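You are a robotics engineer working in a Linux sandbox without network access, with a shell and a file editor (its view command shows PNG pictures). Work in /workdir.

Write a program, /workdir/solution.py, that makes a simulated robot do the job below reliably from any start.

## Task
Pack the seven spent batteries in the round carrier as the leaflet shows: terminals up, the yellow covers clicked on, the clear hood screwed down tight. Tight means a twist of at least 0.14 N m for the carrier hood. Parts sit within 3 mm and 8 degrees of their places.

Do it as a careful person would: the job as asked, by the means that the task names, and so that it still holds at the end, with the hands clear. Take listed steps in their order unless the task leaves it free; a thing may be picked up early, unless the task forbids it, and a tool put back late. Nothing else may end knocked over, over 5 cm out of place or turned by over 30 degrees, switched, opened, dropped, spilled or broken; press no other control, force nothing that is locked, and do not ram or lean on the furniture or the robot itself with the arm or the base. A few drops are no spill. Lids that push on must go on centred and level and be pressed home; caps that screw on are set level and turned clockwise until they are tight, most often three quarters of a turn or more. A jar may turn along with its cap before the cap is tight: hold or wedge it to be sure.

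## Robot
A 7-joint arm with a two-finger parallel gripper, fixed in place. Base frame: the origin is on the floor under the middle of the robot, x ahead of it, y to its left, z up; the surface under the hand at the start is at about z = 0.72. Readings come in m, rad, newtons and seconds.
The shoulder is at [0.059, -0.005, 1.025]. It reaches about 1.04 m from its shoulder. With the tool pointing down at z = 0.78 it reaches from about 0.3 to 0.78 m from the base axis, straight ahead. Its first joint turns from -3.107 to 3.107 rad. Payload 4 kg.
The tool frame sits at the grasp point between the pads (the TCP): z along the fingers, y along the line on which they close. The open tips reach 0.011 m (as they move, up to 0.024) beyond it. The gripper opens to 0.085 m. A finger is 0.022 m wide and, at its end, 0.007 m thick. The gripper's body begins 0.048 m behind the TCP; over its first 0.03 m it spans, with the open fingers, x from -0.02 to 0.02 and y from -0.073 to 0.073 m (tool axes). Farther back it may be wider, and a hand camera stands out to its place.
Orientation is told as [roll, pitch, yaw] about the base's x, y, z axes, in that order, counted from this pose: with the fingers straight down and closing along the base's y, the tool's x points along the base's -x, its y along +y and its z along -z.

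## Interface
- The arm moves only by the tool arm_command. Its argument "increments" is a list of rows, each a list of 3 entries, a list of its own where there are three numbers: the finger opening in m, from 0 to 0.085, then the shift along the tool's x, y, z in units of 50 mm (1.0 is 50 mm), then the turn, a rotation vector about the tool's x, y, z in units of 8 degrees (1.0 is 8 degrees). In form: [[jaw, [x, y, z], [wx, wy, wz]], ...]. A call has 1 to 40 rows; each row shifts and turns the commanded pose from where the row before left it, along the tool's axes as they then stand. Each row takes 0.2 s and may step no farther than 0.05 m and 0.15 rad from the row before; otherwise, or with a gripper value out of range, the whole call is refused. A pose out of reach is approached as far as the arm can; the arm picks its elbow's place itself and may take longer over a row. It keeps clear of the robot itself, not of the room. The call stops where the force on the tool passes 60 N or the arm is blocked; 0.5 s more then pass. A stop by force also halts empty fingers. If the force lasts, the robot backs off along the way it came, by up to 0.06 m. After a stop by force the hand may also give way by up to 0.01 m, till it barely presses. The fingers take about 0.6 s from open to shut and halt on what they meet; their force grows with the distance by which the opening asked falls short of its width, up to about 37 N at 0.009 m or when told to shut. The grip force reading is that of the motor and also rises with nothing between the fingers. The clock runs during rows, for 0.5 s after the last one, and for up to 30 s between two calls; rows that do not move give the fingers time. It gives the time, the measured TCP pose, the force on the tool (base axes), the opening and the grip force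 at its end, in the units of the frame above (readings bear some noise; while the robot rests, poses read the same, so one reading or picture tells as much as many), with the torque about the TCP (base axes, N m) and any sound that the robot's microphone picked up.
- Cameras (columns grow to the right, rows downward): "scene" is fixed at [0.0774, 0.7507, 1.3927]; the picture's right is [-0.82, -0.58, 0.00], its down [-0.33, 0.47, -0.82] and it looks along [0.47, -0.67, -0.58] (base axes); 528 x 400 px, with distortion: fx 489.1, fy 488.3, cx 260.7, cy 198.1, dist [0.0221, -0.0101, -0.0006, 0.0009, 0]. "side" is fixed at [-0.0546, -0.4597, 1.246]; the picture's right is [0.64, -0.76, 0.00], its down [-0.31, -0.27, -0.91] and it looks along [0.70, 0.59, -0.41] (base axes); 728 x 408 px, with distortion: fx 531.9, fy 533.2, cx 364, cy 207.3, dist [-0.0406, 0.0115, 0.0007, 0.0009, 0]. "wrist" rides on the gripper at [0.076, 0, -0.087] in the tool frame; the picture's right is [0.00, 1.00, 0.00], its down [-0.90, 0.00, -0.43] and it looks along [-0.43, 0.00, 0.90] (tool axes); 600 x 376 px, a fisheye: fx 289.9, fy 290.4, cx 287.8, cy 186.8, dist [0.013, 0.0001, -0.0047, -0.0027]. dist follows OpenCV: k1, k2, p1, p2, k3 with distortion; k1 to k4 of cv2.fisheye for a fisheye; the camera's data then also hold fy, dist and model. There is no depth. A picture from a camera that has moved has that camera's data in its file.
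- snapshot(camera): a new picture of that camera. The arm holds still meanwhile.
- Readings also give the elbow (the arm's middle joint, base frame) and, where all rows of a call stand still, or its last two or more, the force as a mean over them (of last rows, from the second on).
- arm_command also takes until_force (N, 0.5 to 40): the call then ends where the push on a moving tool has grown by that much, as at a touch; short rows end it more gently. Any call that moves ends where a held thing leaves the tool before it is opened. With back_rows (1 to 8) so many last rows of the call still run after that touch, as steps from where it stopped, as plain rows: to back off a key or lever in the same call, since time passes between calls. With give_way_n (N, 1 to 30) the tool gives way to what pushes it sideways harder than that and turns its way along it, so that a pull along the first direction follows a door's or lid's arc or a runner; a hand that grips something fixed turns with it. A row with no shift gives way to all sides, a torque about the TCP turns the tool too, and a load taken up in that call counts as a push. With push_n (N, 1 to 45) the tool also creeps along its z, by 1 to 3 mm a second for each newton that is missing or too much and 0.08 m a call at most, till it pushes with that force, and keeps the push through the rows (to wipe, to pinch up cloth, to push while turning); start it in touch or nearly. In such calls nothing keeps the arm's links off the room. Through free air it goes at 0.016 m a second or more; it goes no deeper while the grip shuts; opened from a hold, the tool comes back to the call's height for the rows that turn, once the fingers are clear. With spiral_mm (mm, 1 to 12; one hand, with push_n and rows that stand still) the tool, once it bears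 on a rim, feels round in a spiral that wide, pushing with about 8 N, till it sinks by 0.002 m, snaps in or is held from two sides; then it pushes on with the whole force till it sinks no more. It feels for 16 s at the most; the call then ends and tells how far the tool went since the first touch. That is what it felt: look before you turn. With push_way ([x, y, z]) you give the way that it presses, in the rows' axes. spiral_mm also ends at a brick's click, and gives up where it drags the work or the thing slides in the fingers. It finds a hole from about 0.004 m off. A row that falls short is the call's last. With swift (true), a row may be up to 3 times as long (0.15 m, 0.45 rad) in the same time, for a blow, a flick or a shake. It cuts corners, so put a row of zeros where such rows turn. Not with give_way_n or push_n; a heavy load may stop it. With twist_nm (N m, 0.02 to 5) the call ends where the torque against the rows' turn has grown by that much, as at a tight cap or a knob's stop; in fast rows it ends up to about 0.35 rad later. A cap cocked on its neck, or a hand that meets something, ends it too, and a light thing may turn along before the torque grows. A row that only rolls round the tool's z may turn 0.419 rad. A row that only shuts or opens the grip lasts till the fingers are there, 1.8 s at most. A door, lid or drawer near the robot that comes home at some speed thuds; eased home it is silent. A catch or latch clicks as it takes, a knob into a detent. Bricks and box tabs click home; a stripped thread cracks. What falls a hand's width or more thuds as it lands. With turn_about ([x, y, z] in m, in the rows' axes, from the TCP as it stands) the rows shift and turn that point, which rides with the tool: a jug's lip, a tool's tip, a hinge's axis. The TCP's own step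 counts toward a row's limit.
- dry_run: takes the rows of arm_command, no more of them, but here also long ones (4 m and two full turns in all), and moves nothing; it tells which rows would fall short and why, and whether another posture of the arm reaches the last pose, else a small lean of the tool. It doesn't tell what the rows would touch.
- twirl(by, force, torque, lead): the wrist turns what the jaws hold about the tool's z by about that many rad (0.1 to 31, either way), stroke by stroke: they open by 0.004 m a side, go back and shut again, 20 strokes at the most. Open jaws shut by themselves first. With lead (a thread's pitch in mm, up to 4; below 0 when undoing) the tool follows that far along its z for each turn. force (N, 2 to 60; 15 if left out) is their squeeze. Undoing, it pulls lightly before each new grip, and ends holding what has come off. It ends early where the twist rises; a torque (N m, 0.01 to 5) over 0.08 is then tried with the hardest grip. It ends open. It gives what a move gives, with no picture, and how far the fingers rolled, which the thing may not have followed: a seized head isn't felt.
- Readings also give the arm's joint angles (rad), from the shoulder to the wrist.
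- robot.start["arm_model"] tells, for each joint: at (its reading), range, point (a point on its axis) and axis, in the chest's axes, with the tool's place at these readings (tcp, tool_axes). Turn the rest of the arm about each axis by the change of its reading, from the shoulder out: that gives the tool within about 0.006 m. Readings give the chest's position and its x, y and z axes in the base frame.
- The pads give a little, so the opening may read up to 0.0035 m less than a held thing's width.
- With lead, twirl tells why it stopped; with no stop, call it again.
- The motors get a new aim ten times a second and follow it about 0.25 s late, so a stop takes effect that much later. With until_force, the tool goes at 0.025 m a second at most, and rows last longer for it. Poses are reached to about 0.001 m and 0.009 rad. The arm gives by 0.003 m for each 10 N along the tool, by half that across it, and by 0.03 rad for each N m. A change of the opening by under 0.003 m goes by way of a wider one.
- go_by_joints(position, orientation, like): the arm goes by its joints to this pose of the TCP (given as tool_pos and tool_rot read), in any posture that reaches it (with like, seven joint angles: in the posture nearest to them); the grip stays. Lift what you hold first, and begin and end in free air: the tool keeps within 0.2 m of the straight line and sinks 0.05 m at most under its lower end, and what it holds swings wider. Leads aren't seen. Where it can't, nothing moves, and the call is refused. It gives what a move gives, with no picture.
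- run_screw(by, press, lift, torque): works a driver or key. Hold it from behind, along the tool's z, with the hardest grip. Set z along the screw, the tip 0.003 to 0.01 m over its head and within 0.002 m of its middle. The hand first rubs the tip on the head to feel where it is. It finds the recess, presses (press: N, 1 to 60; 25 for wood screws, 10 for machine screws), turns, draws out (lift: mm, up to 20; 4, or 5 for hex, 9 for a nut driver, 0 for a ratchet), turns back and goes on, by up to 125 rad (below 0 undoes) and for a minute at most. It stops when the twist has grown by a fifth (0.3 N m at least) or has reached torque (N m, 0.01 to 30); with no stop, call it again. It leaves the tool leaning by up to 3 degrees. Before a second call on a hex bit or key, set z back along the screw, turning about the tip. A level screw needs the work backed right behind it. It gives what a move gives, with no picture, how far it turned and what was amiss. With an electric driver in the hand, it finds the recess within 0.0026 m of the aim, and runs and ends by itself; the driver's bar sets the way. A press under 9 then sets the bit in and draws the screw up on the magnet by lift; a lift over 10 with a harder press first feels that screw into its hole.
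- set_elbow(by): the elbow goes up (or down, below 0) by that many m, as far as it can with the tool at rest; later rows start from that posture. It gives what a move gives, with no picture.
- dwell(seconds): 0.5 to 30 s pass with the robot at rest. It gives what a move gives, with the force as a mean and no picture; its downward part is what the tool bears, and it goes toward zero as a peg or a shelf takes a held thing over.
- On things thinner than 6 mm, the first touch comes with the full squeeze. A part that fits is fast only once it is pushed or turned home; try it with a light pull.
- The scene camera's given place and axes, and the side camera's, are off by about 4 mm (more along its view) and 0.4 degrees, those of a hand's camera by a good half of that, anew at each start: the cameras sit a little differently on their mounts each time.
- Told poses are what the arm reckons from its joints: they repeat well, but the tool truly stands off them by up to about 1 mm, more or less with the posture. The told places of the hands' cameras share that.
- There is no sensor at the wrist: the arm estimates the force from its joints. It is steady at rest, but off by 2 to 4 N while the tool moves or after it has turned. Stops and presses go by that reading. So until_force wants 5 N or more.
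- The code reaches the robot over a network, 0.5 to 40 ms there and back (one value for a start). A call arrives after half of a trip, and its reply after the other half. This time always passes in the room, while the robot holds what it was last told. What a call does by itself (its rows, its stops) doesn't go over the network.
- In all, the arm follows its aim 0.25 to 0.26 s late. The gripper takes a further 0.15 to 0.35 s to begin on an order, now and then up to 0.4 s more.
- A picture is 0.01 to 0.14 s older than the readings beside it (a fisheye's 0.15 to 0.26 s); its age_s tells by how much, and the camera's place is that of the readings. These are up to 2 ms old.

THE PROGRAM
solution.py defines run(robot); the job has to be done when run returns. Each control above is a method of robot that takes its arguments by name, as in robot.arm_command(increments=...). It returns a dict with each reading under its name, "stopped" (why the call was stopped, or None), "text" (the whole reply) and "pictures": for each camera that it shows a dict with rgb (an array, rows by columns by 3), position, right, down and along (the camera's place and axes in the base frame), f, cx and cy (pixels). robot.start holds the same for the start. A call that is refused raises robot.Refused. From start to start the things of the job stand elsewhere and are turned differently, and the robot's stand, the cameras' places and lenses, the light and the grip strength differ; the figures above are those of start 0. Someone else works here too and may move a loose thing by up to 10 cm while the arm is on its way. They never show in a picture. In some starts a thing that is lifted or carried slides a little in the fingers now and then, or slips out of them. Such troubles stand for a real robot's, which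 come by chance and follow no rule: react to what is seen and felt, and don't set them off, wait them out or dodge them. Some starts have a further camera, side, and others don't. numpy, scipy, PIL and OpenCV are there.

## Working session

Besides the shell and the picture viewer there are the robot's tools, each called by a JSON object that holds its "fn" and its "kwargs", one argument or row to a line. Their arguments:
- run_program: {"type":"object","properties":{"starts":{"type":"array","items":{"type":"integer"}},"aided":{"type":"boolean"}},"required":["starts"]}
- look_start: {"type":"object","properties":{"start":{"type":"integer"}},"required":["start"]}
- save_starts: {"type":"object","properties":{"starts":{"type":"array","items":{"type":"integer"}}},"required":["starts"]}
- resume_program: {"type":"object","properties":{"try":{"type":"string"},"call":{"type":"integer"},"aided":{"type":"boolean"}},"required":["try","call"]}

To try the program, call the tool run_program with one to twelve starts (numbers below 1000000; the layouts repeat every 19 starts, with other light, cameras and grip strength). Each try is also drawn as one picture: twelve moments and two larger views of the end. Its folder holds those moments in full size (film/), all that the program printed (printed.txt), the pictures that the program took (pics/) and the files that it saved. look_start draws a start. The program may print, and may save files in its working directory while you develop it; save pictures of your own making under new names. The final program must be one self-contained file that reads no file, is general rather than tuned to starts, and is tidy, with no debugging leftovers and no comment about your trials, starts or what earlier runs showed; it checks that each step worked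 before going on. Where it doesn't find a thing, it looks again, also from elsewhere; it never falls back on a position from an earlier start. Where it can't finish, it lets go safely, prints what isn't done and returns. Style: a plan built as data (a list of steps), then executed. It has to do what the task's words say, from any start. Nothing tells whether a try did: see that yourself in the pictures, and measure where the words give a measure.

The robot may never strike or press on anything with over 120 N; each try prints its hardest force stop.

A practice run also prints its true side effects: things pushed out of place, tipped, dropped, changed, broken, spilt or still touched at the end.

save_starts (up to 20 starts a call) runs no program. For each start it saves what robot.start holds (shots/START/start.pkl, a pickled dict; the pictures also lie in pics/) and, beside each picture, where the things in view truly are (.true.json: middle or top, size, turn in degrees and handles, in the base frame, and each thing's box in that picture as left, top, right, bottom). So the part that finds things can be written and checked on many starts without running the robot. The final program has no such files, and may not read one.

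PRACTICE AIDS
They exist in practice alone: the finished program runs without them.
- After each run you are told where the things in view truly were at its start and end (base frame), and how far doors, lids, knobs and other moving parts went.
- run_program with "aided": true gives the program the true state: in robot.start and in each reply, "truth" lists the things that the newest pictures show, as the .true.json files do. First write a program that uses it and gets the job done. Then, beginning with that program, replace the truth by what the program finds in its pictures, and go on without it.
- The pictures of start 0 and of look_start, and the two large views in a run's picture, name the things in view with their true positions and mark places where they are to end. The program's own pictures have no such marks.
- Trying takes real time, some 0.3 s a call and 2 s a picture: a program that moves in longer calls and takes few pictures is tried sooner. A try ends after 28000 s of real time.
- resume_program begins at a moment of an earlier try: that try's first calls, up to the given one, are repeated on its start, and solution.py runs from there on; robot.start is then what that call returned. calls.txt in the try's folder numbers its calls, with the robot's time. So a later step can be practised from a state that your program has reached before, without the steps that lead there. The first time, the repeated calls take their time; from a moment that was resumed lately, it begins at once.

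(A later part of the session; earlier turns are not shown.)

```bash
cd /workdir/dev; cat m2_view.py m3_fit.py
```

```text
# ---------------------------------------------------------------- pictures

NONE, RED, YELLOW, BLUE, GREEN, BLACK, SILVER, WOOD = range(8)
WOOD_RGB = np.array([170.0, 138.0, 99.0])       # the board in a balanced picture


def ramp(value, zero, one):
    return np.clip((value - zero) / (one - zero), 0, 1)


def colour_classes(rgb):
    """How much each pixel of a balanced picture looks like each of the kit's colours."""
    r, g, b = np.log(np.moveaxis(rgb, -1, 0) + np.float32(4))
    light = np.maximum(np.maximum(r, g), b) - np.log(np.float32(174))
    r, b = r - g, b - g
    red = ramp(r, 0.35, 0.7) * ramp(b, -0.6, -0.35)
    yellow = ramp(b, -0.5, -0.85) * ramp(r, -0.15, 0) * ramp(r, 0.55, 0.4) * ramp(light, -1.7, -1.3)
    blue = ramp(b - r - 0.25 * ramp(light, -0.9, -0.4), -0.2, 0.08)
    green = ramp(np.maximum(r, b), 0.04, -0.12) * ramp(r + b, -0.1, -0.3)
    blue *= 1 - green
    black = ramp(light - 0.45 * ramp(b - r, -0.3, -0.1), -0.4, -1.4) * (1 - np.maximum(green, red)) * (1 - yellow)
    black *= ramp(b - r, 0.35, 0.15)
    silver = ramp(np.hypot(r, b), 0.25, 0.12) * ramp(light, -1.0, -0.6)
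    wood = ramp(np.hypot(r - 0.2, b + 0.33), 0.2, 0.1) * ramp(light, -0.5, -0.25)
    return np.stack([np.zeros_like(red), red, yellow, blue, green, black, silver, wood])


def sample(image, pixels):
    pixels = np.asarray(pixels, np.float32)
    rows = pixels.reshape(-1, pixels.shape[-2], 2)
    return cv2.remap(image, rows, None, cv2.INTER_LINEAR).reshape(pixels.shape[:-1] + image.shape[2:])


@dataclass
class Camera:
    """What is learnt about the hand camera: how it sits on its mount, and its colour balance."""

    mount: np.ndarray = field(default_factory=lambda: np.eye(4))
    gain: np.ndarray = field(default_factory=lambda: np.ones(3))


class View:
    """One picture of the hand camera, with the hand's own outline masked."""

    def __init__(self, picture, tool, opening, camera):
        self.rgb, self.tool, self.camera = picture["rgb"], tool, camera
        axes = Rotation.from_matrix(np.column_stack([picture[key] for key in ("right", "down", "along")]))
        self.told = pose(picture["position"], axes.as_matrix())
        self.focal = np.float32([picture["f"], picture["fy"]])
        self.centre = np.float32([picture["cx"], picture["cy"]])
        self.distortion = np.float32(picture["dist"])
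        self.cache = self.cached_gain = None
        self.clear = np.zeros(self.rgb.shape[:2], np.uint8)
        cv2.circle(self.clear, self.centre.astype(int).tolist(), int(1.02 * self.focal[0]), 1, -1)
        self.clear = self.without(finger_solids(opening), tool)
        self.clear[:4] = self.clear[-4:] = self.clear[:, :4] = self.clear[:, -4:] = 0

    @property
    def frame(self):
        return self.told @ self.camera.mount

    def distance(self, frame):
        return gap(self.told, frame)

    def lens(self, local):
        """The pixels of points in the camera's frame."""
        radius = np.hypot(local[..., 0], local[..., 1]) + 1e-9
        angle = np.arctan2(radius, local[..., 2])
        square, k = np.minimum(angle, 1.2) ** 2, self.distortion
        stretch = angle * (1 + square * (k[0] + square * (k[1] + square * (k[2] + square * k[3])))) / radius
        return local[..., :2] * stretch[..., None] * self.focal + self.centre

    def project(self, points):
        frame = self.frame
        return self.lens((points - frame[:3, 3]) @ frame[:3, :3])

    def without(self, solids, frame=np.eye(4)):
        """The mask of the pixels that neither the hand nor one of the solids covers."""
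        mask = self.clear.copy()
        for solid in solids:
            points = apply(frame, solid.outline)
            if ((points - self.told[:3, 3]) @ self.told[:3, 2]).max() > 0:
                hull = cv2.convexHull(np.int32(self.project(points).round()))
                cv2.fillConvexPoly(mask, hull, 0)
                cv2.polylines(mask, [hull], True, 0, 3)
        return mask

    def maps(self, level):
        """The balanced picture and its colour classes, one under the other, blurred to a level."""
        if self.cached_gain is not self.camera.gain:
            self.cache, self.cached_gain = {}, self.camera.gain
        if level not in self.cache:
            balanced = cv2.GaussianBlur(self.rgb * np.float32(self.camera.gain), (0, 0), 0.6)
            classes = np.uint8(255 * colour_classes(balanced)).reshape(-1, balanced.shape[1])
            if level:
                balanced, classes = (cv2.GaussianBlur(image, (0, 0), 2.0 ** (level - 1))
                                     for image in (balanced, classes))
            self.cache[level] = balanced, classes
        return self.cache[level]

    def likeness(self, pixels, colours, level):
        """How much the pixels look like the colours given for them, from 0 to 1."""
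        rows = np.stack([np.zeros_like(colours), colours], -1) * np.float32(len(self.rgb))
        return sample(self.maps(level)[1], pixels + rows) / np.float32(255)


# ---------------------------------------------------------------- fitting shapes to pictures

# Edges carry a point, a step along them, the normals and colours of the faces to their left and
# right, and their weight as a crease. Spots are samples of faces: point, area vector and colour.
Shape = namedtuple("Shape", "points steps normals colours creases spots areas spot_colours")
RANDOM = np.random.default_rng(0)


def polygon(radius, corners=24, centre=(0, 0)):
    angles = 2 * np.pi * np.arange(corners) / corners
    return centre + radius * np.column_stack([np.cos(angles), np.sin(angles)])


def rectangle(half_x, half_y):
    return np.array([(1, -1), (1, 1), (-1, 1), (-1, -1)]) * [half_x, half_y]


def along(start, end, spacing):
    count = max(1, round(np.linalg.norm(end - start) / spacing))
    return [(start + (end - start) * (i + 0.5) / count, (end - start) / count) for i in range(count)]


def sides_of(outline, z):
    corners = np.column_stack([outline, np.full(len(outline), z)])
    return list(zip(corners, np.roll(corners, -1, 0)))


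def marking(outline, z, left, right=NONE, normal=UP, spacing=0.005, weight=1.0):
    """The edges of an outline that is drawn on a level face."""
    return [(point, step, (normal, normal), (left, right), weight)
            for start, end in sides_of(outline, z) for point, step in along(start, end, spacing)], []


def prism(outline, levels, colours, ends, spacing=0.005):
    """The edges and spots of an upright prism; colours are given by band, or by band and side."""
    count, edges, spots = len(outline), [], []
    colours = np.broadcast_to(np.reshape(colours, (len(levels) - 1, -1)), (len(levels) - 1, count))
    middle = outline.mean(0)
    for side, (start, end) in enumerate(sides_of(outline, 0.0)):
        normal = unit(np.cross(end - start, UP))
        before = unit(np.cross(start - np.append(outline[side - 1], 0), UP))
        faces = [(-UP, ends[0])] + [(normal, colour) for colour in colours[:, side]] + [(UP, ends[1])]
        for z, below, above in zip(levels, faces, faces[1:]):
            weight = 1.0 if below[1] != above[1] else 0.4 * (z in (levels[0], levels[-1]))
            edges += [(point + z * UP, step, (above[0], below[0]), (above[1], below[1]), weight)
                      for point, step in along(start, end, spacing) if weight]
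        for band, (low, high) in enumerate(zip(levels, levels[1:])):
            pair = colours[band, side - 1], colours[band, side]
            for rise, step in along(low * UP, high * UP, 1.5 * spacing):
                edges.append((start + rise, step, (before, normal), pair, 0.4 * (count <= 8)))
                spots += [(point + rise, np.cross(width, step), pair[1])
                          for point, width in along(start, end, 1.5 * spacing)]
        for point, width in along(start, end, 1.5 * spacing):
            spoke = point - np.append(middle, 0)
            for z, normal, colour in (levels[0], -UP, ends[0]), (levels[-1], UP, ends[1]):
                spots.append((point - 0.3 * spoke + z * UP, normal * np.cross(spoke, width)[2] / 2, colour))
    return edges, spots


def shape_of(*pieces):
    edges = [edge for piece in pieces for edge in piece[0]]
    spots = [spot for piece in pieces for spot in piece[1] if spot[2] != NONE]
    return Shape(*(np.array(column, np.float32) for rows in (edges, spots) for column in zip(*rows)))


def cell_shape(kind, colour):
    radius, _, half = np.array(SIZE[kind]) / 2
    shoulder = half - 0.002
    levels = -half, shoulder - 0.42 * half, shoulder
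    return shape_of(prism(polygon(radius), levels, (colour, SILVER), (SILVER, SILVER)))


def block_shape():
    x, y, half = np.array(SIZE["block"]) / 2 - (0.0004, 0.0005, 0.0002)     # less its rounded edges
    shoulder = half - 0.003
    terminals = [marking(polygon(0.0033, 10, (side * 0.0064, 0)), half - 0.0002, SILVER, BLACK) for side in (1, -1)]
    return shape_of(prism(rectangle(x, y), (-half, shoulder - 0.009, shoulder),
                          [(BLACK,) * 4, (BLACK, SILVER) * 2], (BLACK, BLACK), 0.0035), *terminals)


def cover_shape():
    x, y, half = np.array(SIZE["cover"]) / 2
    return shape_of(prism(rectangle(x, y), (-half, half), YELLOW, (YELLOW, YELLOW), 0.0035))


def hood_shape():
    radius, half = SIZE["hood"][0] / 2, KNOB_HEIGHT / 2
    knob = polygon(KNOB_FLATS / 2 / np.cos(np.pi / 8), 8)
    wall = prism(polygon(radius, 36), (-HOOD_DROP, HOOD_WALL - HOOD_DROP), NONE, (NONE, NONE), 0.015)
    return shape_of(prism(knob, (-half, half), RED, (RED, RED), 0.0035), wall)


def socket_outline(index, half):
    outline = polygon(half[0], 18) if SOCKETS[index] in ROUND else rectangle(*half[:2])
    return apply(socket_frame(index), np.column_stack([outline, np.zeros(len(outline))]))[:, :2]


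def carrier_shape():
    rims = [marking(socket_outline(index, np.add(SOCKET_INNER[kind], wall))[::sense], RIM_Z, RED, spacing=0.006)
            for index, kind in enumerate(SOCKETS) for wall, sense in ((SOCKET_WALL, 1), (0, -1))]
    return shape_of(*rims, prism(polygon(DISC_RADIUS, 60), (0, 0.008), BLACK, (NONE, BLACK), 0.01))


def packed_shape():
    """What shows of the packed carrier through the hood: the covers and the tops of the cells."""
    pieces = []
    for index, kind in enumerate(SOCKETS):
        top = FLOOR_Z + SIZE[kind][2]
        if kind in CELLS:
            pieces.append(marking(socket_outline(index, np.array(SIZE[kind]) / 2), top - 0.002, NONE))
        else:
            levels = top + COVER_TOP - np.array([SIZE["cover"][2], 0])
            pieces.append(prism(socket_outline(index, np.array(SIZE["cover"]) / 2), levels, YELLOW, (YELLOW, YELLOW)))
    return shape_of(*pieces)


SHAPES = {
    "large": cell_shape("large", BLUE),
    "medium": cell_shape("medium", GREEN),
    "block": block_shape(),
    "cover": cover_shape(),
    "hood": hood_shape(),
    "carrier": carrier_shape(),
    "packed": packed_shape(),
    "board": shape_of(prism(rectangle(BOARD[0] / 2, BOARD[1] / 2), (-BOARD[2], 0), NONE, (NONE, WOOD), 0.012)),
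}

# From coarse to fine: the blur, and the weights of contrast, colour change and face colour.
STAGES = ((0.003, (0.40, 0.30, 0.30)), (0.0012, (0.60, 0.20, 0.20)), (0.0, (0.80, 0.12, 0.08)))
# For a part's top face: the ratio of dark to light above which it is plain, and the worth of its being patchy.
PATCHY = {"block": (0.6, 0.5), "cover": (0.7, -0.5)}


def leftward(steps):
    return unit(steps[..., ::-1] * np.float32([1, -1]))


def evidence(view, mask, shape, frames, blur):
    """For each frame and each of three cues: its sum, the weight in view and the whole weight."""
    local = (inverse(view.frame) @ frames).astype(np.float32)
    eye = inverse(local)[:, :3, 3].astype(np.float32)
    pixel = np.linalg.norm(eye[0]) / view.focal[0]
    level = int(np.clip(np.round(np.log2(max(blur / pixel, 1))), 0, 2))

    facing = np.einsum("fk,esk->fes", eye, shape.normals) > (shape.points[:, None] * shape.normals).sum(-1)
    weight = np.where(facing.all(-1), shape.creases, facing.any(-1))
    used = weight.any(0)
    facing, colours, points = facing[:, used], shape.colours[used], shape.points[used]
    pixels = view.lens(apply(local, points))
    steps = 10 * (view.lens(apply(local, points + 0.1 * shape.steps[used])) - pixels)
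    weight = weight[:, used] * length(steps)
    reach = np.float32(2 ** level)
    sides = [pixels + sense * reach * leftward(steps) for sense in (1, -1)]
    ends = [pixels + sense * reach * unit(steps) for sense in (1, -1)]
    left, right, ahead, behind = (sample(view.maps(level)[0], place) for place in sides + ends)
    contrast = np.maximum(length(left - right) - 0.8 * length(ahead - behind), 0)
    if blur:
        contrast = (contrast / (0.05 * length(left + right) + 4)) ** 2
    else:
        contrast /= 0.1 * length(left + right) + 10
    change = coloured = 0
    for face in (0, 1):
        own = facing[..., face] & (colours[:, face] != NONE) & ~(facing.all(-1) & (colours[:, 0] == colours[:, 1]))
        inside, outside = (view.likeness(side, colours[:, face], level) for side in (sides[face], sides[1 - face]))
        change, coloured = change + own * (inside - outside), coloured + own
    seen = sample(mask, pixels)

    sight = eye[:, None] - shape.spots
    area = np.maximum((sight * shape.areas).sum(-1), 0) / length(sight) ** 3
    spots = view.lens(apply(local, shape.spots))
    cues = ((contrast / (contrast + 1), weight, seen),
            (change / np.maximum(coloured, 1), weight * (coloured > 0), seen),
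            (view.likeness(spots, shape.spot_colours, level), area * pixel, sample(mask, spots)))
    return np.array([[(value * share * shown).sum(-1), (share * shown).sum(-1), share.sum(-1)]
                     for value, share, shown in cues])


class Match:
    """Compares a shape with some views; each view comes with the mask of what it shows."""

    def __init__(self, kind, sights):
        self.kind, self.sights = kind, sights

    def sums(self, frames, stage):
        return sum(evidence(view, mask, SHAPES[self.kind], frames, STAGES[stage][0]) for view, mask in self.sights)

    def score(self, frames, stage):
        total, seen, whole = np.moveaxis(self.sums(frames, stage), 1, 0)
        return np.array(STAGES[stage][1]) @ (total / (0.95 * seen + 0.05 * whole + 1e-12))

    def quality(self, frame):
        return float(self.score(frame[None], 1)[0])

    def merit(self, frame):
        """The quality, with the evidence for which end is which: terminals and hollows make a face patchy."""
        if self.kind not in PATCHY:
            return self.quality(frame)
        face = apply(frame, grid(np.linspace(-0.7, 0.7, 9), np.linspace(-0.7, 0.7, 7), [0.95]) * SIZE[self.kind] / 2)
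        (even, worth), total, weight = PATCHY[self.kind], 0.0, 2.0
        for view, mask in self.sights:
            pixels, facing = view.project(face), unit((view.told - frame)[:3, 3]) @ frame[:3, 2]
            if facing > 0.3 and sample(mask, pixels).all():
                dark, light = np.percentile(sample(view.maps(0)[0], pixels).sum(1), (10, 90))
                share = facing ** 2 / view.distance(frame)
                total, weight = total + share * (even - dark / (light + 1e-6)), weight + share
        return self.quality(frame) + worth * total / weight

    def prominence(self, frame):
        """How many times better the shape matches in this pose than a little beside it."""
        beside = shifted(frame, np.column_stack([polygon(0.008, 12), np.zeros(12)]))
        return self.quality(frame) / max(np.median(self.score(beside, 1)), 0.005)

    def shown(self, frame):
        """The share of the shape's outline that is in view."""
        _, seen, whole = self.sums(frame[None], 1)[0, :, 0]
        return float(seen / (whole + 1e-12))

    def refine(self, seed, spread, stages=(0, 0, 1, 1, 1, 2, 2, 2), settle=None, axes=np.eye(3), stiffness=0.0):
        """Search round the seed, with the given spread of shifts along and turns about the axes."""
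        spread = np.array(spread)
        free = np.flatnonzero(spread)

        def frames_at(draws):
            moves = np.zeros((len(draws), 6))
            moves[:, free] = draws * spread[free]
            frames = pose(seed[:3, 3] + moves[:, :3] @ axes.T, turn(moves[:, 3:] @ axes.T) @ seed[:3, :3])
            return settle(frames) if settle else frames

        count = 16 * len(free)
        shares = np.log(count // 5 + 1) - np.log(np.arange(1, count // 5 + 1))
        shares /= shares.sum()
        mean, scatter = np.zeros(len(free)), np.eye(len(free))
        for stage in stages:
            draws = RANDOM.multivariate_normal(mean, scatter, count)
            draws[0] = mean
            scores = self.score(frames_at(draws), stage) - stiffness * np.log1p(draws ** 2).sum(1)
            best = draws[np.argsort(-scores)[:len(shares)]]
            scatter = 0.2 * scatter + 0.8 * (shares * (best - mean).T) @ (best - mean)
            mean = shares @ best
        return frames_at(mean[None])[0]


def rim_edges(view, carrier, reach):
    """Where the picture shows the sockets' rims: model points, pixels and the normals there."""
    shape = SHAPES["carrier"]
    rims = shape.colours[:, 0] == RED
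    points = shape.points[rims]
    pixels = view.project(apply(carrier, points))
    normals = leftward(view.project(apply(carrier, points + 0.1 * shape.steps[rims])) - pixels)
    offsets = np.arange(-reach - 0.75, reach + 0.8, 0.25)
    red = cv2.GaussianBlur(np.float32(view.rgb[..., 0]), (0, 0), 0.6)
    profile = sample(red, pixels[:, None] + offsets[:, None] * normals[:, None])
    slope = profile[:, 4:] - profile[:, :-4]
    peak = slope[:, 1:-1].argmax(1) + 1
    before, at, after = (slope[np.arange(len(peak)), peak + shift] for shift in (-1, 0, 1))
    found = offsets[peak + 2] + 0.125 * (before - after) / np.minimum(before - 2 * at + after, -1e-6)
    good = (at >= np.maximum(before, after)) & (at > 6) & (sample(view.clear, pixels) > 0)
    return points[good], (pixels + found[:, None] * normals)[good], normals[good]


def calibrate(views, rough):
    """Fit the camera's mount and the carrier to views from all round; gives the carrier and the miss in pixels."""
    seen_at = [Match("carrier", [(view, view.clear)]).refine(rough, (0.004, 0.004, 0.002, 0, 0, 0.03)) for view in views]
    spreads = np.r_[[0.003] * 3, [0.005] * 3, 0.05, 0.05, 0.002, 0.2, [0.0004] * 3 * len(views)]
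    fit, first = np.zeros(len(spreads)), pose(np.append(rough[:2, 3], BENCH_Z + BOARD[2]), rough[:3, :3])

    def unpack(scaled):
        values = scaled * spreads
        carrier = pose(first[:3, 3] + values[6:9], spin(2, heading(first) + values[9]))
        return pose(values[:3], turn(values[3:6])), carrier, shifted(carrier, values[10:].reshape(-1, 3))

    def misses(scaled, edges):
        mount, _, carriers = unpack(scaled)
        return np.concatenate([((view.lens(apply(inverse(view.told @ mount) @ frame, points)) - pixels) * normals).sum(1)
                               for view, frame, (points, pixels, normals) in zip(views, carriers, edges)] + [scaled])

    for reach in (2.0, 1.5):
        edges = [rim_edges(view, frame, reach) for view, frame in zip(views, seen_at)]
        fit = least_squares(misses, fit, args=(edges,), loss="soft_l1", f_scale=0.5, max_nfev=12).x
        views[0].camera.mount, carrier, seen_at = unpack(fit)
    return carrier, float(np.median(np.abs(misses(fit, edges))))


def fit_hold(kind, hold, view):
    """How a part sits in the fingers: about as it was gripped, unless the view shows it slid or reversed."""
    match, seed, axes = Match(kind, [(view, view.clear)]), view.tool @ hold, view.tool[:3, :3]
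    close = partial(match.refine, spread=(0.001, 0.0006, 0.0004, 0, 0.02, 0), stages=(1, 1, 2, 2, 2, 2), axes=axes,
                    stiffness=0.01)
    slid = partial(match.refine, spread=(0.004, 0.001, 0.005, 0, 0.12, 0), axes=axes, stiffness=0.003)
    frames = np.array([fit(seed) for fit in (close, slid, slid, slid)])
    end_on = (kind in CELLS) & (np.abs((frames[:, :3, 2] * unit((view.told - frames)[:, :3, 3])).sum(1)) > 0.96)
    doubts = 4 * gap(frames, seed) + (0.02 + 0.2 * end_on) * [0, 1, 1, 1]      # a disc alone matches too easily
    frame = frames[(match.score(frames, 2) - doubts).argmax()]
    if kind in SOCKETS:
        reverse = close(frame @ pose(rotation=FLIP))
        frame = reverse if match.merit(reverse) > match.merit(frame) + 0.05 else frame
    return inverse(view.tool) @ frame
```

```bash
cd /workdir/dev; cat m4_find.py
```

```text
# ---------------------------------------------------------------- finding things

# The colours by which parts are sought, round by round; in poor light one may pass for another.
SOUGHT_BY = ({"hood": RED, "cover": YELLOW, "medium": GREEN}, {"large": BLUE, "block": BLACK},
             {"large": BLACK, "medium": BLACK, "block": BLUE})
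NEEDED = {"large": 2, "medium": 2, "block": 3, "cover": 3, "hood": 1}
SPARE = {"large": 4, "medium": 2, "block": 6, "cover": 1, "hood": 1}     # further places worth a try
GOOD_MATCH = {"large": 0.42, "medium": 0.42, "block": 0.5, "cover": 0.5, "hood": 0.45, "carrier": 0.42}
UPRIGHT, OVERTURNED, ON_SIDE, ON_END = np.eye(3), FLIP, spin(0, np.pi / 2), spin(1, np.pi / 2)
WAYS_TO_REST = {
    "large": (UPRIGHT, ON_SIDE, OVERTURNED),
    "medium": (UPRIGHT, ON_SIDE, OVERTURNED),
    "block": (UPRIGHT, ON_SIDE, ON_END, OVERTURNED),
    "cover": (UPRIGHT, ON_SIDE, ON_END),
    "hood": (UPRIGHT,),
}
PERCHES = (0.0, 0.02, 0.04, 0.06)   # heights at which a part may have come to rest on the carrier


@dataclass(eq=False)
class Part:
    kind: str
    frame: np.ndarray
    quality: float = 0.0
    sights: list = field(default_factory=list)      # the views, with masks, that show it where it is
    place: tuple = None                             # (kind, socket), once it is packed

    @property
    def solids(self):
        return part_solids(self.kind, self.frame)


def peaks(image, least, count, spacing):
    """The cells of an image's highest peaks."""
    image, found = image.copy(), []
    while len(found) < count and image.max() > least:
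        found.append(np.unravel_index(image.argmax(), image.shape))
        cv2.circle(image, (int(found[-1][1]), int(found[-1][0])), spacing, -1.0, -1)
    return found


def distinct(frames, count, spacing):
    """The first so many poses that lie apart from each other."""
    frames, chosen = np.array(frames), []
    while len(frames) and len(chosen) < count:
        chosen.append(frames[0])
        frames = frames[gap(frames, frames[0]) > spacing]
    return chosen


def spot_carrier(view):
    """Find the ring of red sockets anywhere on the bench; gives the pose and how well it matches."""
    step = 0.003
    plane = np.stack(np.broadcast_arrays(np.arange(-0.1, 1, step)[:, None], np.arange(-0.7, 0.7, step),
                                         BENCH_Z + BOARD[2] + 0.02), -1)
    pixels = view.project(plane)
    seen = np.float32(sample(view.clear, pixels))
    red = seen * view.likeness(pixels, np.array(RED), 0)
    radius = np.hypot(*np.mgrid[-40:41, -40:41]) * step

    def ring(inner, outer):
        kernel = np.float32((radius >= inner) & (radius < outer))
        return cv2.filter2D(red, -1, kernel) / (cv2.filter2D(seen, -1, kernel) + 0.2 * kernel.sum())

    match, found = Match("carrier", [(view, view.clear)]), []
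    for cell in peaks(ring(0.038, 0.076) - ring(0, 0.03) - 2 * ring(0.085, 0.12), 0.02, 3, 20):
        seeds = pose(plane[cell] - 0.02 * UP, spin(2, np.radians(np.arange(0, 360, 5))))
        for index in np.argsort(-match.score(seeds, 0))[:6]:
            found.append(match.refine(seeds[index], (0.005, 0.005, 0.002, 0, 0, 0.05)))
    return max(((frame, match.quality(frame)) for frame in found), key=lambda pair: pair[1], default=(None, 0.0))


def spot_board(view, carrier):
    """Find the board under the carrier, and take a first colour balance from it."""
    mask = view.without(carrier_solids(carrier))
    ring = view.project(apply(carrier, np.column_stack([polygon(DISC_RADIUS + 0.009, 120), np.zeros(120)])))
    view.camera.gain = WOOD_RGB / np.median(sample(view.rgb, ring)[sample(mask, ring) > 0], 0)
    match = Match("board", [(view, mask)])
    seeds = pose(carrier[:3, 3], spin(2, np.arctan2(carrier[1, 3], carrier[0, 3]) + np.radians(np.arange(-75, 76, 2.5))))
    return match.refine(seeds[match.score(seeds, 0).argmax()], (0.004, 0.004, 0, 0, 0, 0.03))


class Scene:
    """What is known of the bench: the board, the carrier and the parts."""

    def __init__(self, carrier, board):
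        self.carrier, self.board, self.parts = carrier, board, []
        self.doubted = []           # poses at which a part was thought to be, but was not

    def loose(self, *kinds):
        return [part for part in self.parts if part.place is None and part.kind in (kinds or NEEDED)]

    def packed(self, kind, socket=None):
        return next((part for part in self.parts if part.place == (kind, socket)), None)

    def seat(self, kind, socket=None):
        """The pose in which a part belongs."""
        if kind == "hood":
            return shifted(self.carrier, (FLOOR_Z + HOOD_DROP) * UP)
        if kind == "cover":
            rise = SIZE["block"][2] / 2 + COVER_TOP - SIZE["cover"][2] / 2
            return self.packed("block", socket).frame @ pose(rise * UP)
        return self.carrier @ socket_frame(socket) @ pose(SIZE[kind][2] / 2 * UP)

    def move_carrier(self, frame):
        for part in self.parts:
            if part.place:
                part.frame = frame @ inverse(self.carrier) @ part.frame
        self.carrier = frame

    def missing(self):
        counts = {kind: count - sum(part.kind == kind for part in self.parts) for kind, count in NEEDED.items()}
        return {kind: count for kind, count in counts.items() if count > 0}

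    def things(self, *but):
        return [solid for part in self.parts if part not in but for solid in part.solids]

    def rivals(self, kind):
        """The solids of the known parts that might be taken for one of this kind."""
        kinds = SOCKETS if kind in SOCKETS else (kind,)
        return self.things(*(part for part in self.parts if part.kind not in kinds))

    def obstacles(self, *but):
        return backdrop_solids(self.board) + carrier_solids(self.carrier)[1:] + self.things(*but)

    def floors(self):
        return ground_solids(self.board) + carrier_solids(self.carrier)[:1]

    def ground(self, points):
        """The height of the bench, the board or the carrier's disc under each point."""
        local = np.abs((points - self.board[:3, 3]) @ self.board[:3, :2])
        height = self.board[2, 3] - BOARD[2] * (local > np.array(BOARD[:2]) / 2 - 0.002).any(-1)
        on_disc = np.linalg.norm((points - self.carrier[:3, 3])[..., :2], axis=-1) < DISC_RADIUS - 0.002
        return np.where(on_disc, self.carrier[2, 3] + 0.008, height)

    def rested(self, kind, frames):
        """The poses, raised or lowered till the part stands on the ground."""
        points = apply(frames, SHAPES[kind].points)
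        return shifted(frames, (self.ground(points) - points[..., 2]).max(-1)[..., None] * UP)

    def settle_board(self, carrier, views):
        """Take over the calibrated carrier, fit the board at its height and balance the colours by the wood."""
        self.carrier = carrier
        sights = [(view, view.without(carrier_solids(carrier))) for view in views]
        seed = shifted(self.board, (carrier - self.board)[2, 3] * UP)
        self.board = Match("board", sights).refine(seed, (0.01, 0.01, 0, 0, 0, 0.02))
        points = apply(self.board, grid(np.linspace(-0.09, 0.09, 10), np.linspace(-0.29, 0.29, 30), [0]))
        wood = [sample(view.rgb, view.project(points))[sample(mask, view.project(points)) > 0] for view, mask in sights]
        views[0].camera.gain = WOOD_RGB / np.median(np.vstack(wood), 0)

    def on_carrier(self, frame, reach=DISC_RADIUS):
        return length((frame - self.carrier)[..., :2, 3]) < reach

    def aloft(self, kind, frame):
        """Whether a part in this pose may rest on the carrier or on what is packed into it."""
        return self.on_carrier(frame, DISC_RADIUS + SIZE[kind][0] / 2 - 0.01)

    def carrier_match(self, views):
        """A match of the carrier's sockets or, if the hood is over them, of what is packed into it."""
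        knobs = [part.solids[-1] for part in self.parts if part.kind == "hood" and self.on_carrier(part.frame, 0.03)]
        covers = knobs or [part.solids[-1] for part in self.parts]
        return Match("packed" if knobs else "carrier", [(view, view.without(covers)) for view in views])

    def carrier_in(self, view):
        """Whether the view is close and free enough to show the carrier well, with no hood fallen over it."""
        if "hood" in self.missing() or any(self.aloft("hood", hood.frame) for hood in self.loose("hood")):
            return False
        return view.distance(self.carrier) < 0.33 and Match("carrier", [(view, view.clear)]).shown(self.carrier) > 0.8

    def track_carrier(self, view):
        """Follow small moves of the carrier; False if the view does not show it there."""
        match = self.carrier_match([view])
        frame = match.refine(self.carrier, (0.002, 0.002, 0.0007, 0, 0, 0.02), stiffness=0.002)
        seen = match.prominence(frame) > 6 if match.kind == "packed" else match.quality(frame) > GOOD_MATCH["carrier"]
        if seen:
            self.move_carrier(frame)
        return bool(seen)

    def find_carrier(self, views):
        """Find the carrier afresh, and which way round it stands; False if the views do not show it."""
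        rough, quality = max(map(spot_carrier, views), key=lambda pair: pair[1], default=(None, 0.0))
        if not quality:
            return False
        rough, found = shifted(rough, (self.carrier - rough)[2, 3] * UP), []
        for index in range(len(SOCKETS)):
            before = self.carrier
            self.move_carrier(turned(rough, 2 * np.pi * index / len(SOCKETS)))
            match = self.carrier_match(views)
            frame = match.refine(self.carrier, (0.004, 0.004, 0.002, 0, 0, 0.03), (0, 0, 1, 1, 1))
            found.append((match.quality(frame), frame))
            self.move_carrier(before)
        quality, frame = max(found, key=lambda pair: pair[0])
        if quality > GOOD_MATCH["carrier"]:
            self.move_carrier(frame)
        return quality > GOOD_MATCH["carrier"]

    def track_knob(self, hood, view):
        """Follow the hood on its thread; False if the view does not show it there."""
        match = Match("hood", [(view, view.clear)])
        seeds = turned(hood.frame, np.radians(np.arange(-20, 21, 5)))
        frame = match.refine(seeds[match.score(seeds, 0).argmax()], (0.0015, 0.0015, 0.001, 0, 0, 0.08), stiffness=0.002)
        if match.quality(frame) < GOOD_MATCH["hood"]:
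            return False
        hood.frame = frame
        return True

    def take_seat(self, part, socket, view):
        """Count a part as packed if the view shows it in its seat."""
        seat = self.seat(part.kind, socket)
        if part.kind == "hood":
            seat = shifted(turned(seat, heading(part.frame) - heading(seat)), THREAD_TRAVEL * UP)
        match = self.match(part.kind, seat, [view], [part])
        if match is None:
            return False
        frame = match.refine(seat, (0.0007, 0.0007, 0.0004, 0.01, 0.01, 0.02), (1, 1, 2, 2), stiffness=0.01)
        if match.quality(frame) < 0.8 * GOOD_MATCH[part.kind]:
            return False
        part.frame, part.place = seat, (part.kind, socket)
        return True

    def match(self, kind, frame, views, but=(), most=4):
        """A match of the kind against the views that show the place best."""
        others = self.things(*but) + carrier_solids(self.carrier)[1:]
        sights = []
        for view in views:
            mask = view.without([solid for solid in others if view.distance(solid.frame) < view.distance(frame)])
            sights.append((Match(kind, [(view, mask)]).shown(frame) ** 2 / view.distance(frame), view, mask))
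        sights = sorted((sight for sight in sights if sight[0] > 0.4), key=lambda sight: -sight[0])[:most]
        return Match(kind, [sight[1:] for sight in sights]) if sights else None

    def propped(self, kind, frame, but):
        """Whether a part in this pose has anything to lean on."""
        points = apply(frame, SHAPES[kind].points)
        return np.ptp(self.ground(points)) > 0 or clearance(points, np.eye(4), self.obstacles(but)) < 0.003

    def locate(self, match, near, known=None):
        """Fit a part that stands, lies or leans near a pose; a known part most likely still points as it did."""
        kind, found = match.kind, []
        aloft = self.aloft(kind, near)
        heights = np.append(PERCHES, (near - self.rested(kind, near))[2, 3]) if aloft else np.zeros(1)

        def search(seeds, spread, turn_spread, **options):
            seeds = shifted(self.rested(kind, seeds)[:, None], heights[:, None] * UP).reshape(-1, 4, 4)
            frame = match.refine(seeds[match.score(seeds, 0).argmax()], (spread, spread, 0.003 * aloft, *turn_spread),
                                 settle=None if aloft else partial(self.rested, kind), **options)
            doubt = 0.03 * (tilt(frame) > 1e-4)
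            if turn_spread[0]:
                doubt += 0.005 if aloft or self.propped(kind, frame, known) else 0.12
            trust = 0.04 * bool(known and frame[:3, 2] @ near[:3, 2] > 0.98)
            found.append((match.merit(frame) - doubt + trust, doubt, frame))
            found.sort(key=lambda entry: -entry[0])

        def search_resting(way, centre, reach):
            spins = kind not in CELLS or way is ON_SIDE
            options = grid(*[(-reach, 0, reach)] * 2, [0], np.radians(np.arange(0, 360, 20)) if spins else [0])
            search(pose(centre + options[:, :3], spin(2, options[:, 3]) @ way), 0.5 * reach, (0, 0, 0.15 * spins))

        for way in WAYS_TO_REST[kind]:
            search_resting(way, near[:3, 3], 0.008)
        for way in WAYS_TO_REST[kind][:2]:
            search_resting(way, found[0][2][:3, 3], 0.004)
        lean = 0.07 if kind == "hood" and not aloft else 0.3
        for seed in found[0][2], near if tilt(near) else found[-1 if kind == "hood" else 2][2]:
            moves = RANDOM.normal(size=(150, 6)) * [0.002, 0.002, 0, lean, lean, 0.5 * lean]
            moves[0] = 0
            search(pose(seed[:3, 3] + moves[:, :3], turn(moves[:, 3:]) @ seed[:3, :3]), 0.002,
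                   (0.5 * lean, 0.5 * lean, 0.12), stages=(0, 0, 1, 1, 1, 1, 2, 2, 2, 2))
        if kind != "hood":
            search(found[0][2][None] @ pose(rotation=FLIP), 0.0015, (0, 0, 0.03), stages=(1, 1, 1, 2, 2))
        _, doubt, frame = found[0]
        return Part(kind, frame, match.quality(frame) - doubt, match.sights)

    def sharpen(self, part, view):
        """Fit a loose part anew with the help of a close view; False if it is not there or one view is not enough."""
        close = self.match(part.kind, part.frame, [view], [part])
        if close is None:
            return False
        found = self.locate(Match(part.kind, close.sights + part.sights[:3]), part.frame, part)
        frame = close.refine(found.frame, (0.001, 0.001, 0, 0, 0, 0.03), (1, 1, 2, 2, 2), stiffness=0.005)
        surprising = gap(frame, part.frame) > 0.007 or frame[:3, 2] @ part.frame[:3, 2] < 0.9
        if close.quality(frame) < 0.8 * GOOD_MATCH[part.kind] or (surprising and not part.sights):
            return False
        part.frame, part.sights = frame, found.sights
        return True

    def gone(self, view):
        """The loose parts that the view ought to show, but does not."""
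        parts = []
        for part in self.loose():
            match = view.distance(part.frame) < 0.36 and self.match(part.kind, part.frame, [view], [part])
            if match and match.shown(part.frame) > 0.8:
                frame = match.refine(part.frame, (0.002, 0.002, 0, 0, 0, 0.03), (0, 1, 1))
                if match.quality(frame) < 0.6 * GOOD_MATCH[part.kind]:
                    parts.append(part)
        return parts

    def candidates(self, kind, colour, views, count):
        """Places at which the views agree on the colour."""
        step = 0.004
        plane = apply(self.board, np.stack(np.broadcast_arrays(
            np.arange(BENCH_FRONT + 0.005, LEAFLET_BACK - 0.02, step)[:, None], np.arange(*WORK_AREA_Y, step), 0.0), -1))
        plane[..., 2] = self.ground(plane) + (HOOD_DROP if kind == "hood" else 0.010)
        covers = self.things() + [leaflet_solid(self.board)]
        covers += carrier_solids(self.carrier) if colour in (BLACK, BLUE, RED) else []
        total, weight = 0.0, 4.0
        for view in views:
            pixels = view.project(plane)
            share = sample(view.without(covers), pixels) / ((plane - view.told[:3, 3]) ** 2).sum(-1)
            total, weight = total + share * view.likeness(pixels, np.array(colour), 1), weight + share
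        support = cv2.GaussianBlur(total / weight, (0, 0), 1.5)
        sides = [np.minimum(np.roll(support, shift, (0, 1)), np.roll(support, np.negative(shift), (0, 1)))
                 for shift in ((10, 0), (7, 7), (0, 10), (-7, 7))]
        support -= np.max(sides, 0)
        return [pose(plane[cell]) for cell in peaks(support, 0.07, count, 6)]

    def candidates_round(self, kind, centre, views):
        """The best of very many poses round a place, and the free seats there: for where colours tell little."""
        match = self.match(kind, pose(np.append(centre[:2], self.board[2, 3] + 0.03)), views, self.parts)
        if match is None:
            return []
        match = Match(kind, [(view, view.without(self.rivals(kind))) for view, _ in match.sights])
        spots = grid(*[np.arange(-0.096, 0.1, 0.012)] * 2, [0])
        spots = centre + spots[length(spots) < 0.1]
        stacks = []
        for way, angle in itertools.product(WAYS_TO_REST[kind], np.radians(np.arange(0, 360, 30))):
            if kind not in ROUND or way is ON_SIDE or not angle:
                low = self.rested(kind, pose(spots, spin(2, angle) @ way))
                stacks += [low] + [shifted(low[self.aloft(kind, low)], height * UP) for height in PERCHES[1:]]
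        scores = np.concatenate([match.score(stack, 0) for stack in stacks if len(stack)])
        seeds = distinct(np.concatenate(stacks)[np.argsort(-scores)], 25, 0.013)
        seats = [self.seat(kind, socket) for socket, fits in enumerate(SOCKETS)
                 if fits == kind and not self.packed(kind, socket)]
        seeds += [shifted(seat, rise * UP) for seat in seats for rise in (0, 0.014, 0.018)
                  if self.on_carrier(pose(centre), 2 * DISC_RADIUS)]
        frames = [match.refine(seed, (0.004, 0.004, 0.003, 0.2, 0.2, 0.15), (0, 0, 1, 1, 1)) for seed in seeds]
        return distinct(sorted(frames, key=match.quality, reverse=True), 3, 0.02)

    def add_parts(self, places, views, centre, leniency):
        """Fit parts at some places, each with its kind, and take over those that match well."""
        matches = [(self.match(kind, near, views), near) for kind, near in places]
        found = [self.locate(match, near) for match, near in matches if match]
        for part in found:
            expected = centre is not None and length((part.frame[:3, 3] - centre)[:2]) < 0.12
            doubts = sum(gap(part.frame, frame) < 0.01 for frame in self.doubted)
            part.quality += max(leniency, 0.1 * (expected and not self.on_carrier(part.frame))) - 0.04 * doubts
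        for part in sorted(found, key=lambda part: GOOD_MATCH[part.kind] - part.quality):
            apart = clearance(0.6 * SHAPES[part.kind].points, part.frame, self.rivals(part.kind)) > 0
            match = self.match(part.kind, part.frame, views)
            if apart and match and part.kind in self.missing():
                part.quality *= min(1.0, 0.65 + 0.15 * sum(
                    Match(part.kind, [sight]).shown(part.frame) for sight in match.sights))
                if part.quality > GOOD_MATCH[part.kind]:
                    self.parts.append(part)

    def find_parts(self, views, centre=None, leniency=0.0):
        """Look in the views for the parts whose places are not known, and most closely round the centre."""
        for colours in SOUGHT_BY:
            places = [(kind, self.rested(kind, near)) for kind, count in self.missing().items() if kind in colours
                      for near in self.candidates(kind, colours[kind], views, count + SPARE[kind])]
            if centre is not None:
                places += [(kind, near) for kind in self.missing() if kind in colours
                           for near in self.candidates_round(kind, centre, views)]
            self.add_parts(places, views, centre, leniency)
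```

```bash
cd /workdir/dev; cat m5_arm.py m6_plan.py
```

```text
# ---------------------------------------------------------------- moving the arm

TOOL_ZERO = np.diag([-1.0, 1.0, -1.0])
CAMERA_AT, CAMERA_AIM = np.array([0.076, 0.0, -0.087]), np.radians(19)
ROW_SHIFT, ROW_TURN = 0.05, np.radians(8)
# Ways round things, the best first: how far to lift the hand, to draw it in, and to keep it clear.
DETOURS = sorted(grid((0, 0.015, 0.03, 0.05, 0.075, 0.1, 0.15, 0.22, 0.3), (0, 0.07, 0.14), (0.014, 0.005)),
                 key=lambda detour: detour @ [1, 0.4, -30])


def line(start, end, step=0.04, turn_step=0.13):
    """Evenly spaced poses from start, which is left out, to end."""
    swing = turn_vector(start[:3, :3].T @ end[:3, :3])
    count = int(max(1, np.ceil(gap(start, end) / step), np.ceil(np.linalg.norm(swing) / turn_step)))
    shares = np.arange(1, count + 1)[:, None] / count
    return pose(start[:3, 3] + shares * (end - start)[:3, 3], start[:3, :3] @ turn(shares * swing))


def view_poses(target, options):
    """Tool poses that look at the target, for rows of camera heading, slant and distance."""
    camera_heading, slant, distance = options.T
    rotation = pointing_down(camera_heading, CAMERA_AIM - slant)
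    seen_at = CAMERA_AT + distance[:, None] * [-np.sin(CAMERA_AIM), 0, np.cos(CAMERA_AIM)]
    return pose(target - (rotation @ seen_at[..., None])[..., 0], rotation)


class Arm:
    """The robot's controls in terms of poses."""

    def __init__(self, robot):
        self.robot, self.kinematics = robot, Kinematics(robot.start)
        self.jaw, self.camera = OPEN, Camera()
        self.snaps = 0              # how many have been heard
        self.read(robot.start)

    def read(self, reply):
        self.tool = pose(reply["tool_pos"], Rotation.from_euler("xyz", reply["tool_rot"]).as_matrix() @ TOOL_ZERO)
        self.joints, self.width = np.array(reply["joint angles"]), reply["grip_width"]
        self.force, self.torque = np.array(reply["wrist_force"]), np.array(reply["wrist_torque"])
        self.stopped = reply.get("stopped") or ""
        self.snaps += any(line.startswith("heard") and "snap" in line for line in reply.get("text", "").splitlines())

    def follow(self, poses, rest=0, **guards):
        """Go through the poses, a row each, and then stand still for so many rows."""
        frames = np.array([self.tool, *poses])
        frames = np.concatenate([frames, np.repeat(frames[-1:], rest, 0)])
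        rows = [[self.jaw, (step[:3, 3] / ROW_SHIFT).tolist(), (turn_vector(step[:3, :3]) / ROW_TURN).tolist()]
                for step in inverse(frames[:-1]) @ frames[1:]]
        for first in range(0, len(rows), 40):
            self.read(self.robot.arm_command(increments=rows[first:first + 40], **guards))
            if self.stopped:
                break

    def move(self, *goals, step=0.04, rest=0, **guards):
        legs = [line(start, end, step) for start, end in zip((self.tool,) + goals, goals)]
        self.follow(np.concatenate(legs), rest, **guards)

    def grip(self, opening, **guards):
        self.jaw = float(np.clip(opening, SHUT, OPEN))
        self.follow([], 1, **guards)

    def roll(self, angle, step, **guards):
        """Turn the tool about its own axis, clockwise from above if positive; tells how far it went."""
        start, count = self.tool, int(np.ceil(abs(angle) / step))
        self.follow(turned(start, np.linspace(0, angle, count + 1)[1:]), **guards)
        return wrap(heading(inverse(start) @ self.tool) - angle / 2) + angle / 2

    def wait(self, seconds):
        self.read(self.robot.dwell(seconds=seconds))

    def swing(self, goal, posture, path):
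        """Go by the joints into the posture or, if the arm will not, along the path that they would take."""
        angles = Rotation.from_matrix(goal[:3, :3] @ TOOL_ZERO).as_euler("xyz")
        try:
            self.read(self.robot.go_by_joints(position=goal[:3, 3].tolist(), orientation=angles.tolist(),
                                              like=posture.tolist()))
        except self.robot.Refused:
            self.move(*path[1:], goal)

    def route(self, goal, solids, unseen, points):
        """The lowest clear way to the goal, if any: two corners, and the posture and path of a swing between them."""
        kinematics = self.kinematics
        ends = np.array([self.tool, goal])
        leeway = clearance(points, ends, solids) - 0.0015
        for lift, pull, margin in DETOURS:
            corners = kinematics.drawn_in(ends, ends[:, 2, 3].min() + lift, pull)
            postures, costs = kinematics.best(corners, self.joints)
            if np.isinf(costs[1]):
                continue
            start = kinematics.nearest(corners[0], self.joints) if gap(corners[0], self.tool) > 0.03 else self.joints
            straight = np.abs(postures[1] - start).max() < 1.1 and max(abs(start[6]), abs(postures[1, 6])) < 2.8
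            if straight:
                middle = line(corners[0], corners[1], 0.012, 0.08)
            else:
                shares = np.linspace(0, 1, 8 + int(14 * np.abs(postures[1] - start).max()))[:, None]
                middle = kinematics.forward(start + shares * (postures[1] - start))
                middle = shifted(middle, (1 - shares) * (corners[0] - middle[0])[:3, 3])
            legs = [(middle, solids + unseen, margin)] + [(line(end, corner, 0.012), solids, min(least, margin))
                                                          for end, corner, least in zip(ends, corners, leeway)]
            if all(clearance(points, leg, things).min() >= least for leg, things, least in legs):
                return corners, None if straight else (postures[1], middle)
        return None

    def travel(self, goal, solids, unseen, points):
        """Go to the goal, keeping the points clear of the solids and over the unseen; False if there is no way."""
        route = self.route(goal, solids, unseen, points)
        if route is None:
            return False
        (first, second), swing = route
        if swing is None:
            way = [corner for corner, end in ((first, self.tool), (second, goal)) if gap(corner, end) > 0.002]
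            self.move(*way, goal, rest=2)
            return True
        if gap(first, self.tool) > 0.002:
            self.move(first)
        if not self.stopped:
            self.swing(second, *swing)
        if not self.stopped:
            self.move(goal, rest=2)
        return True

    def look(self):
        reply = self.robot.snapshot(camera="wrist")
        return View(reply["pictures"]["wrist"], self.tool, self.width, self.camera)


# ---------------------------------------------------------------- choosing grasps and places

GRIP = {kind: size[1] for kind, size in SIZE.items()} | {"hood": KNOB_FLATS}
HOVER = {"large": 0.074, "medium": 0.074, "block": 0.074, "cover": 0.037, "hood": 0.104}    # over the seat
PINCH = {"large": 0.008, "medium": 0.010, "block": 0.008, "cover": 0.003, "hood": 0.003}    # over the middle
# With their costs: how far the tips reach past the pinch, and how far from the part the fingers come in.
BITES = ((0.008, 0.0), (0.005, 0.3), (0.002, 0.9), (-0.001, 2.0), (-0.006, 5.0))
FINGER_GAPS = ((0.009, 0.0), (0.005, 0.8), (0.003, 3.0))
RELEASE = 0.008                     # how much the fingers open to let go
LEAD_IN = 0.035                     # the straight, guarded end of the way to a grasp
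STEEPEST = np.radians(78)
SKEWS = np.radians([0, -15, 15, -30, 30, -45, 45])
REST_WAYS = spin(1, np.radians([0, 90, -90, 180]))  # upright, lying or overturned, with the fingers at its sides
REST_COSTS = np.array([0, 6, 6, 14])

# hold is the part's pose in the tool frame; span is its width as the fingers come in; detours counts
# how often, at most, it must be put down and gripped anew before it can be packed.
Grasp = namedtuple("Grasp", "tool hold width span opening detours cost", defaults=[None] * 6 + [np.inf])


def squared(hold):
    """The turn about a held part's axis that puts the line on which the fingers close along y."""
    return pose(rotation=spin(2, np.arctan2(hold[1, 0], hold[1, 1])))


@lru_cache(None)
def ways_to_hold(kind):
    """Tool poses in a part's frame, and for each the width gripped, the detours and the cost."""
    count = {"large": 24, "medium": 24, "hood": 8}.get(kind, 4)
    headings = (np.arange(count) + 0.5 * (kind == "hood")) * 2 * np.pi / count
    around, pitch, bite = grid(headings, np.radians(np.arange(-165, 181, 15)), range(len(BITES))).T
    bite, cost = np.array(BITES)[bite.astype(int)].T
    lengthwise = (np.abs(np.sin(pitch)) < 0.3) & (kind in SOCKETS)
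    cost[~lengthwise & (bite < (0 if kind in ROUND else -0.003))] = np.inf
    across = (np.abs(np.cos(around)) > 0.5) | (kind in ROUND)
    width, depth = np.where(across, GRIP[kind], SIZE[kind][0]), np.where(across, *SIZE[kind][:2])
    rotation = pointing_down(0, pitch)
    pinch = np.where(np.abs(pitch) < 2.7, PINCH[kind], -PINCH[kind])[:, None] * UP
    square = pose(pinch - rotation[..., 2] * (tip_reach(width) - bite)[:, None], rotation)

    def can_rest(way, height):
        tools = pose(rotation=way) @ square
        lowest = (tools[:, 2, :3] @ hand_points(GRIP[kind]).T).min(1) + tools[:, 2, 3]
        return (tools[:, 2, 2] < -np.cos(STEEPEST)) & (lowest + height > 0.0017)

    if kind == "hood":
        detours = np.where(can_rest(UPRIGHT, KNOB_HEIGHT / 2), 0, np.inf)
    else:
        detours = np.select([across & (np.abs(pitch) < 0.01), can_rest(UPRIGHT, SIZE[kind][2] / 2),
                             can_rest(REST_WAYS[1], depth / 2) | can_rest(REST_WAYS[2], depth / 2)], [0, 1, 2], 4)
    steepness = np.abs(pitch) if kind == "hood" else np.maximum(np.abs(pitch) - 0.8, 0) * (detours == 1)
    return pose(rotation=spin(2, around)) @ square, width, detours, cost + 3.5 * detours + 2 * steepness


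def choose_grasp(scene, part, arm):
    """The best way to grip a loose part, if any. Fingers that come in askew turn the part as they close."""
    holds, widths, detours, costs = ways_to_hold(part.kind)
    skews = SKEWS[:1] if part.kind in ROUND and tilt(part.frame) < 1 else SKEWS
    tools = pose(part.frame[:3, 3], spin(2, skews) @ part.frame[:3, :3])[:, None] @ holds
    skew, way = np.nonzero(np.isfinite(costs) & (tools[..., 2, 2] < -np.cos(STEEPEST)))
    tools = tools[skew, way]
    awkward = np.maximum(*(arm.kinematics.best(backed_off(tools, back), arm.joints)[1] for back in (0, LEAD_IN)))
    costs = (costs[way] + 0.5 * awkward + 0.5 * np.arccos(np.minimum(-tools[:, 2, 2], 1)) ** 2
             + (skew > 0) * (4 + 4 * np.abs(skews[skew])))
    floors, obstacles = scene.floors() + part.solids[:-1], scene.obstacles(part)
    best = Grasp()
    for index in np.argsort(costs):
        if costs[index] >= best.cost:
            break
        tool, width = tools[index], widths[way[index]]
        span = 2 * np.abs(apply(inverse(tool), part.solids[-1].outline)[:, 1]).max() if skew[index] else width
        under = clearance(hand_points(width), tool, floors)
        for finger_gap, extra in FINGER_GAPS if under > 0.0012 else ():
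            opening = round(min(span + 2 * finger_gap, OPEN), 3)
            low = min(under, clearance(hand_points(opening), tool, floors))
            side = clearance(hand_points(opening), backed_off(tool, (0, 0.015, LEAD_IN)), obstacles).min()
            total = costs[index] + extra + 250 * max(0.008 - side, 0) + 10 * (side < 0.002) + 400 * max(0.003 - low, 0)
            if low > 0.0012 and side > 0.001 and total < best.cost:
                best = Grasp(tool, inverse(holds[way[index]]), width, span, opening, detours[way[index]], total)
    return best


def handiest(scene, part, grasp, arm, rests, costs, lift, room):
    """Of some poses for the held part, the best one in which the hand can let go of it, or None."""
    tools = rests @ inverse(grasp.hold)
    costs = costs + 0.5 * np.maximum(*(arm.kinematics.best(shifted(tools, rise * UP), arm.joints)[1]
                                       for rise in (0, lift)))
    costs[tools[:, 2, 2] > -np.cos(STEEPEST + 0.1)] = np.inf
    floors, obstacles = scene.floors(), scene.obstacles(part)
    best, least = None, np.inf
    for index in np.argsort(costs):
        if costs[index] >= least:
            break
        side = clearance(hand_points(grasp.width + RELEASE), tools[index], obstacles)
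        total = costs[index] + 2 * max(1 - side / room, 0)
        if total < least and side > 0.001 and clearance(hand_points(grasp.width), tools[index], floors) > 0.0003:
            best, least = rests[index], total
    return best


def choose_way_round(scene, part, grasp, arm, seat):
    """How the held part is best turned in its seat, as a pose in the seat's frame, or None."""
    angles = np.radians(np.arange(0, 360, 15 if part.kind in ROUND else 180))
    rests = turned(seat, angles) @ squared(grasp.hold)
    best = handiest(scene, part, grasp, arm, rests, 0.5 * np.sin(angles) ** 2, HOVER[part.kind], 0.007)
    return None if best is None else inverse(seat) @ best


def choose_rest(scene, part, grasp, arm):
    """A free place at which to put the held part down, upright if the hand allows, or None."""
    step = 0.02
    spots = grid(np.arange(BENCH_FRONT + 0.03, LEAFLET_BACK - 0.1, step), np.arange(-0.4, 0.41, step), [0])
    edge = (np.abs(spots[:, :2]) - np.array(BOARD[:2]) / 2).max(1)
    spots = apply(scene.board, spots)
    radius = max(SIZE[part.kind]) / 2
    room = clearance(np.array([(0, 0, 0.01), (0, 0, 0.06)]), pose(spots), scene.obstacles(part), 0.15) - radius
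    reach = length((spots - arm.kinematics.shoulder)[:, :2])
    costs = (length(spots - part.frame[:3, 3]) * 3 + 0.8 * (edge > 0) + 40 * np.maximum(0.05 - room, 0)
             + 15 * np.maximum(np.abs(reach - 0.5) - 0.12, 0))
    usable = np.flatnonzero((np.abs(edge) > min(radius, 0.05) + 0.005) & (room > 0.015))
    usable = usable[np.argsort(costs[usable])[:40]]
    spot, around, way = grid(usable, np.radians(np.arange(0, 360, 30)), range(len(REST_WAYS))).T
    spot, way = spot.astype(int), way.astype(int)
    rests = scene.rested(part.kind, pose(spots[spot], spin(2, around) @ REST_WAYS[way]) @ squared(grasp.hold))
    outwards = (rests[:, :3, 2] * unit(spots[spot] - arm.kinematics.shoulder)).sum(1)
    return handiest(scene, part, grasp, arm, rests, costs[spot] + REST_COSTS[way] + 2 * outwards, LEAD_IN, 0.025)
```

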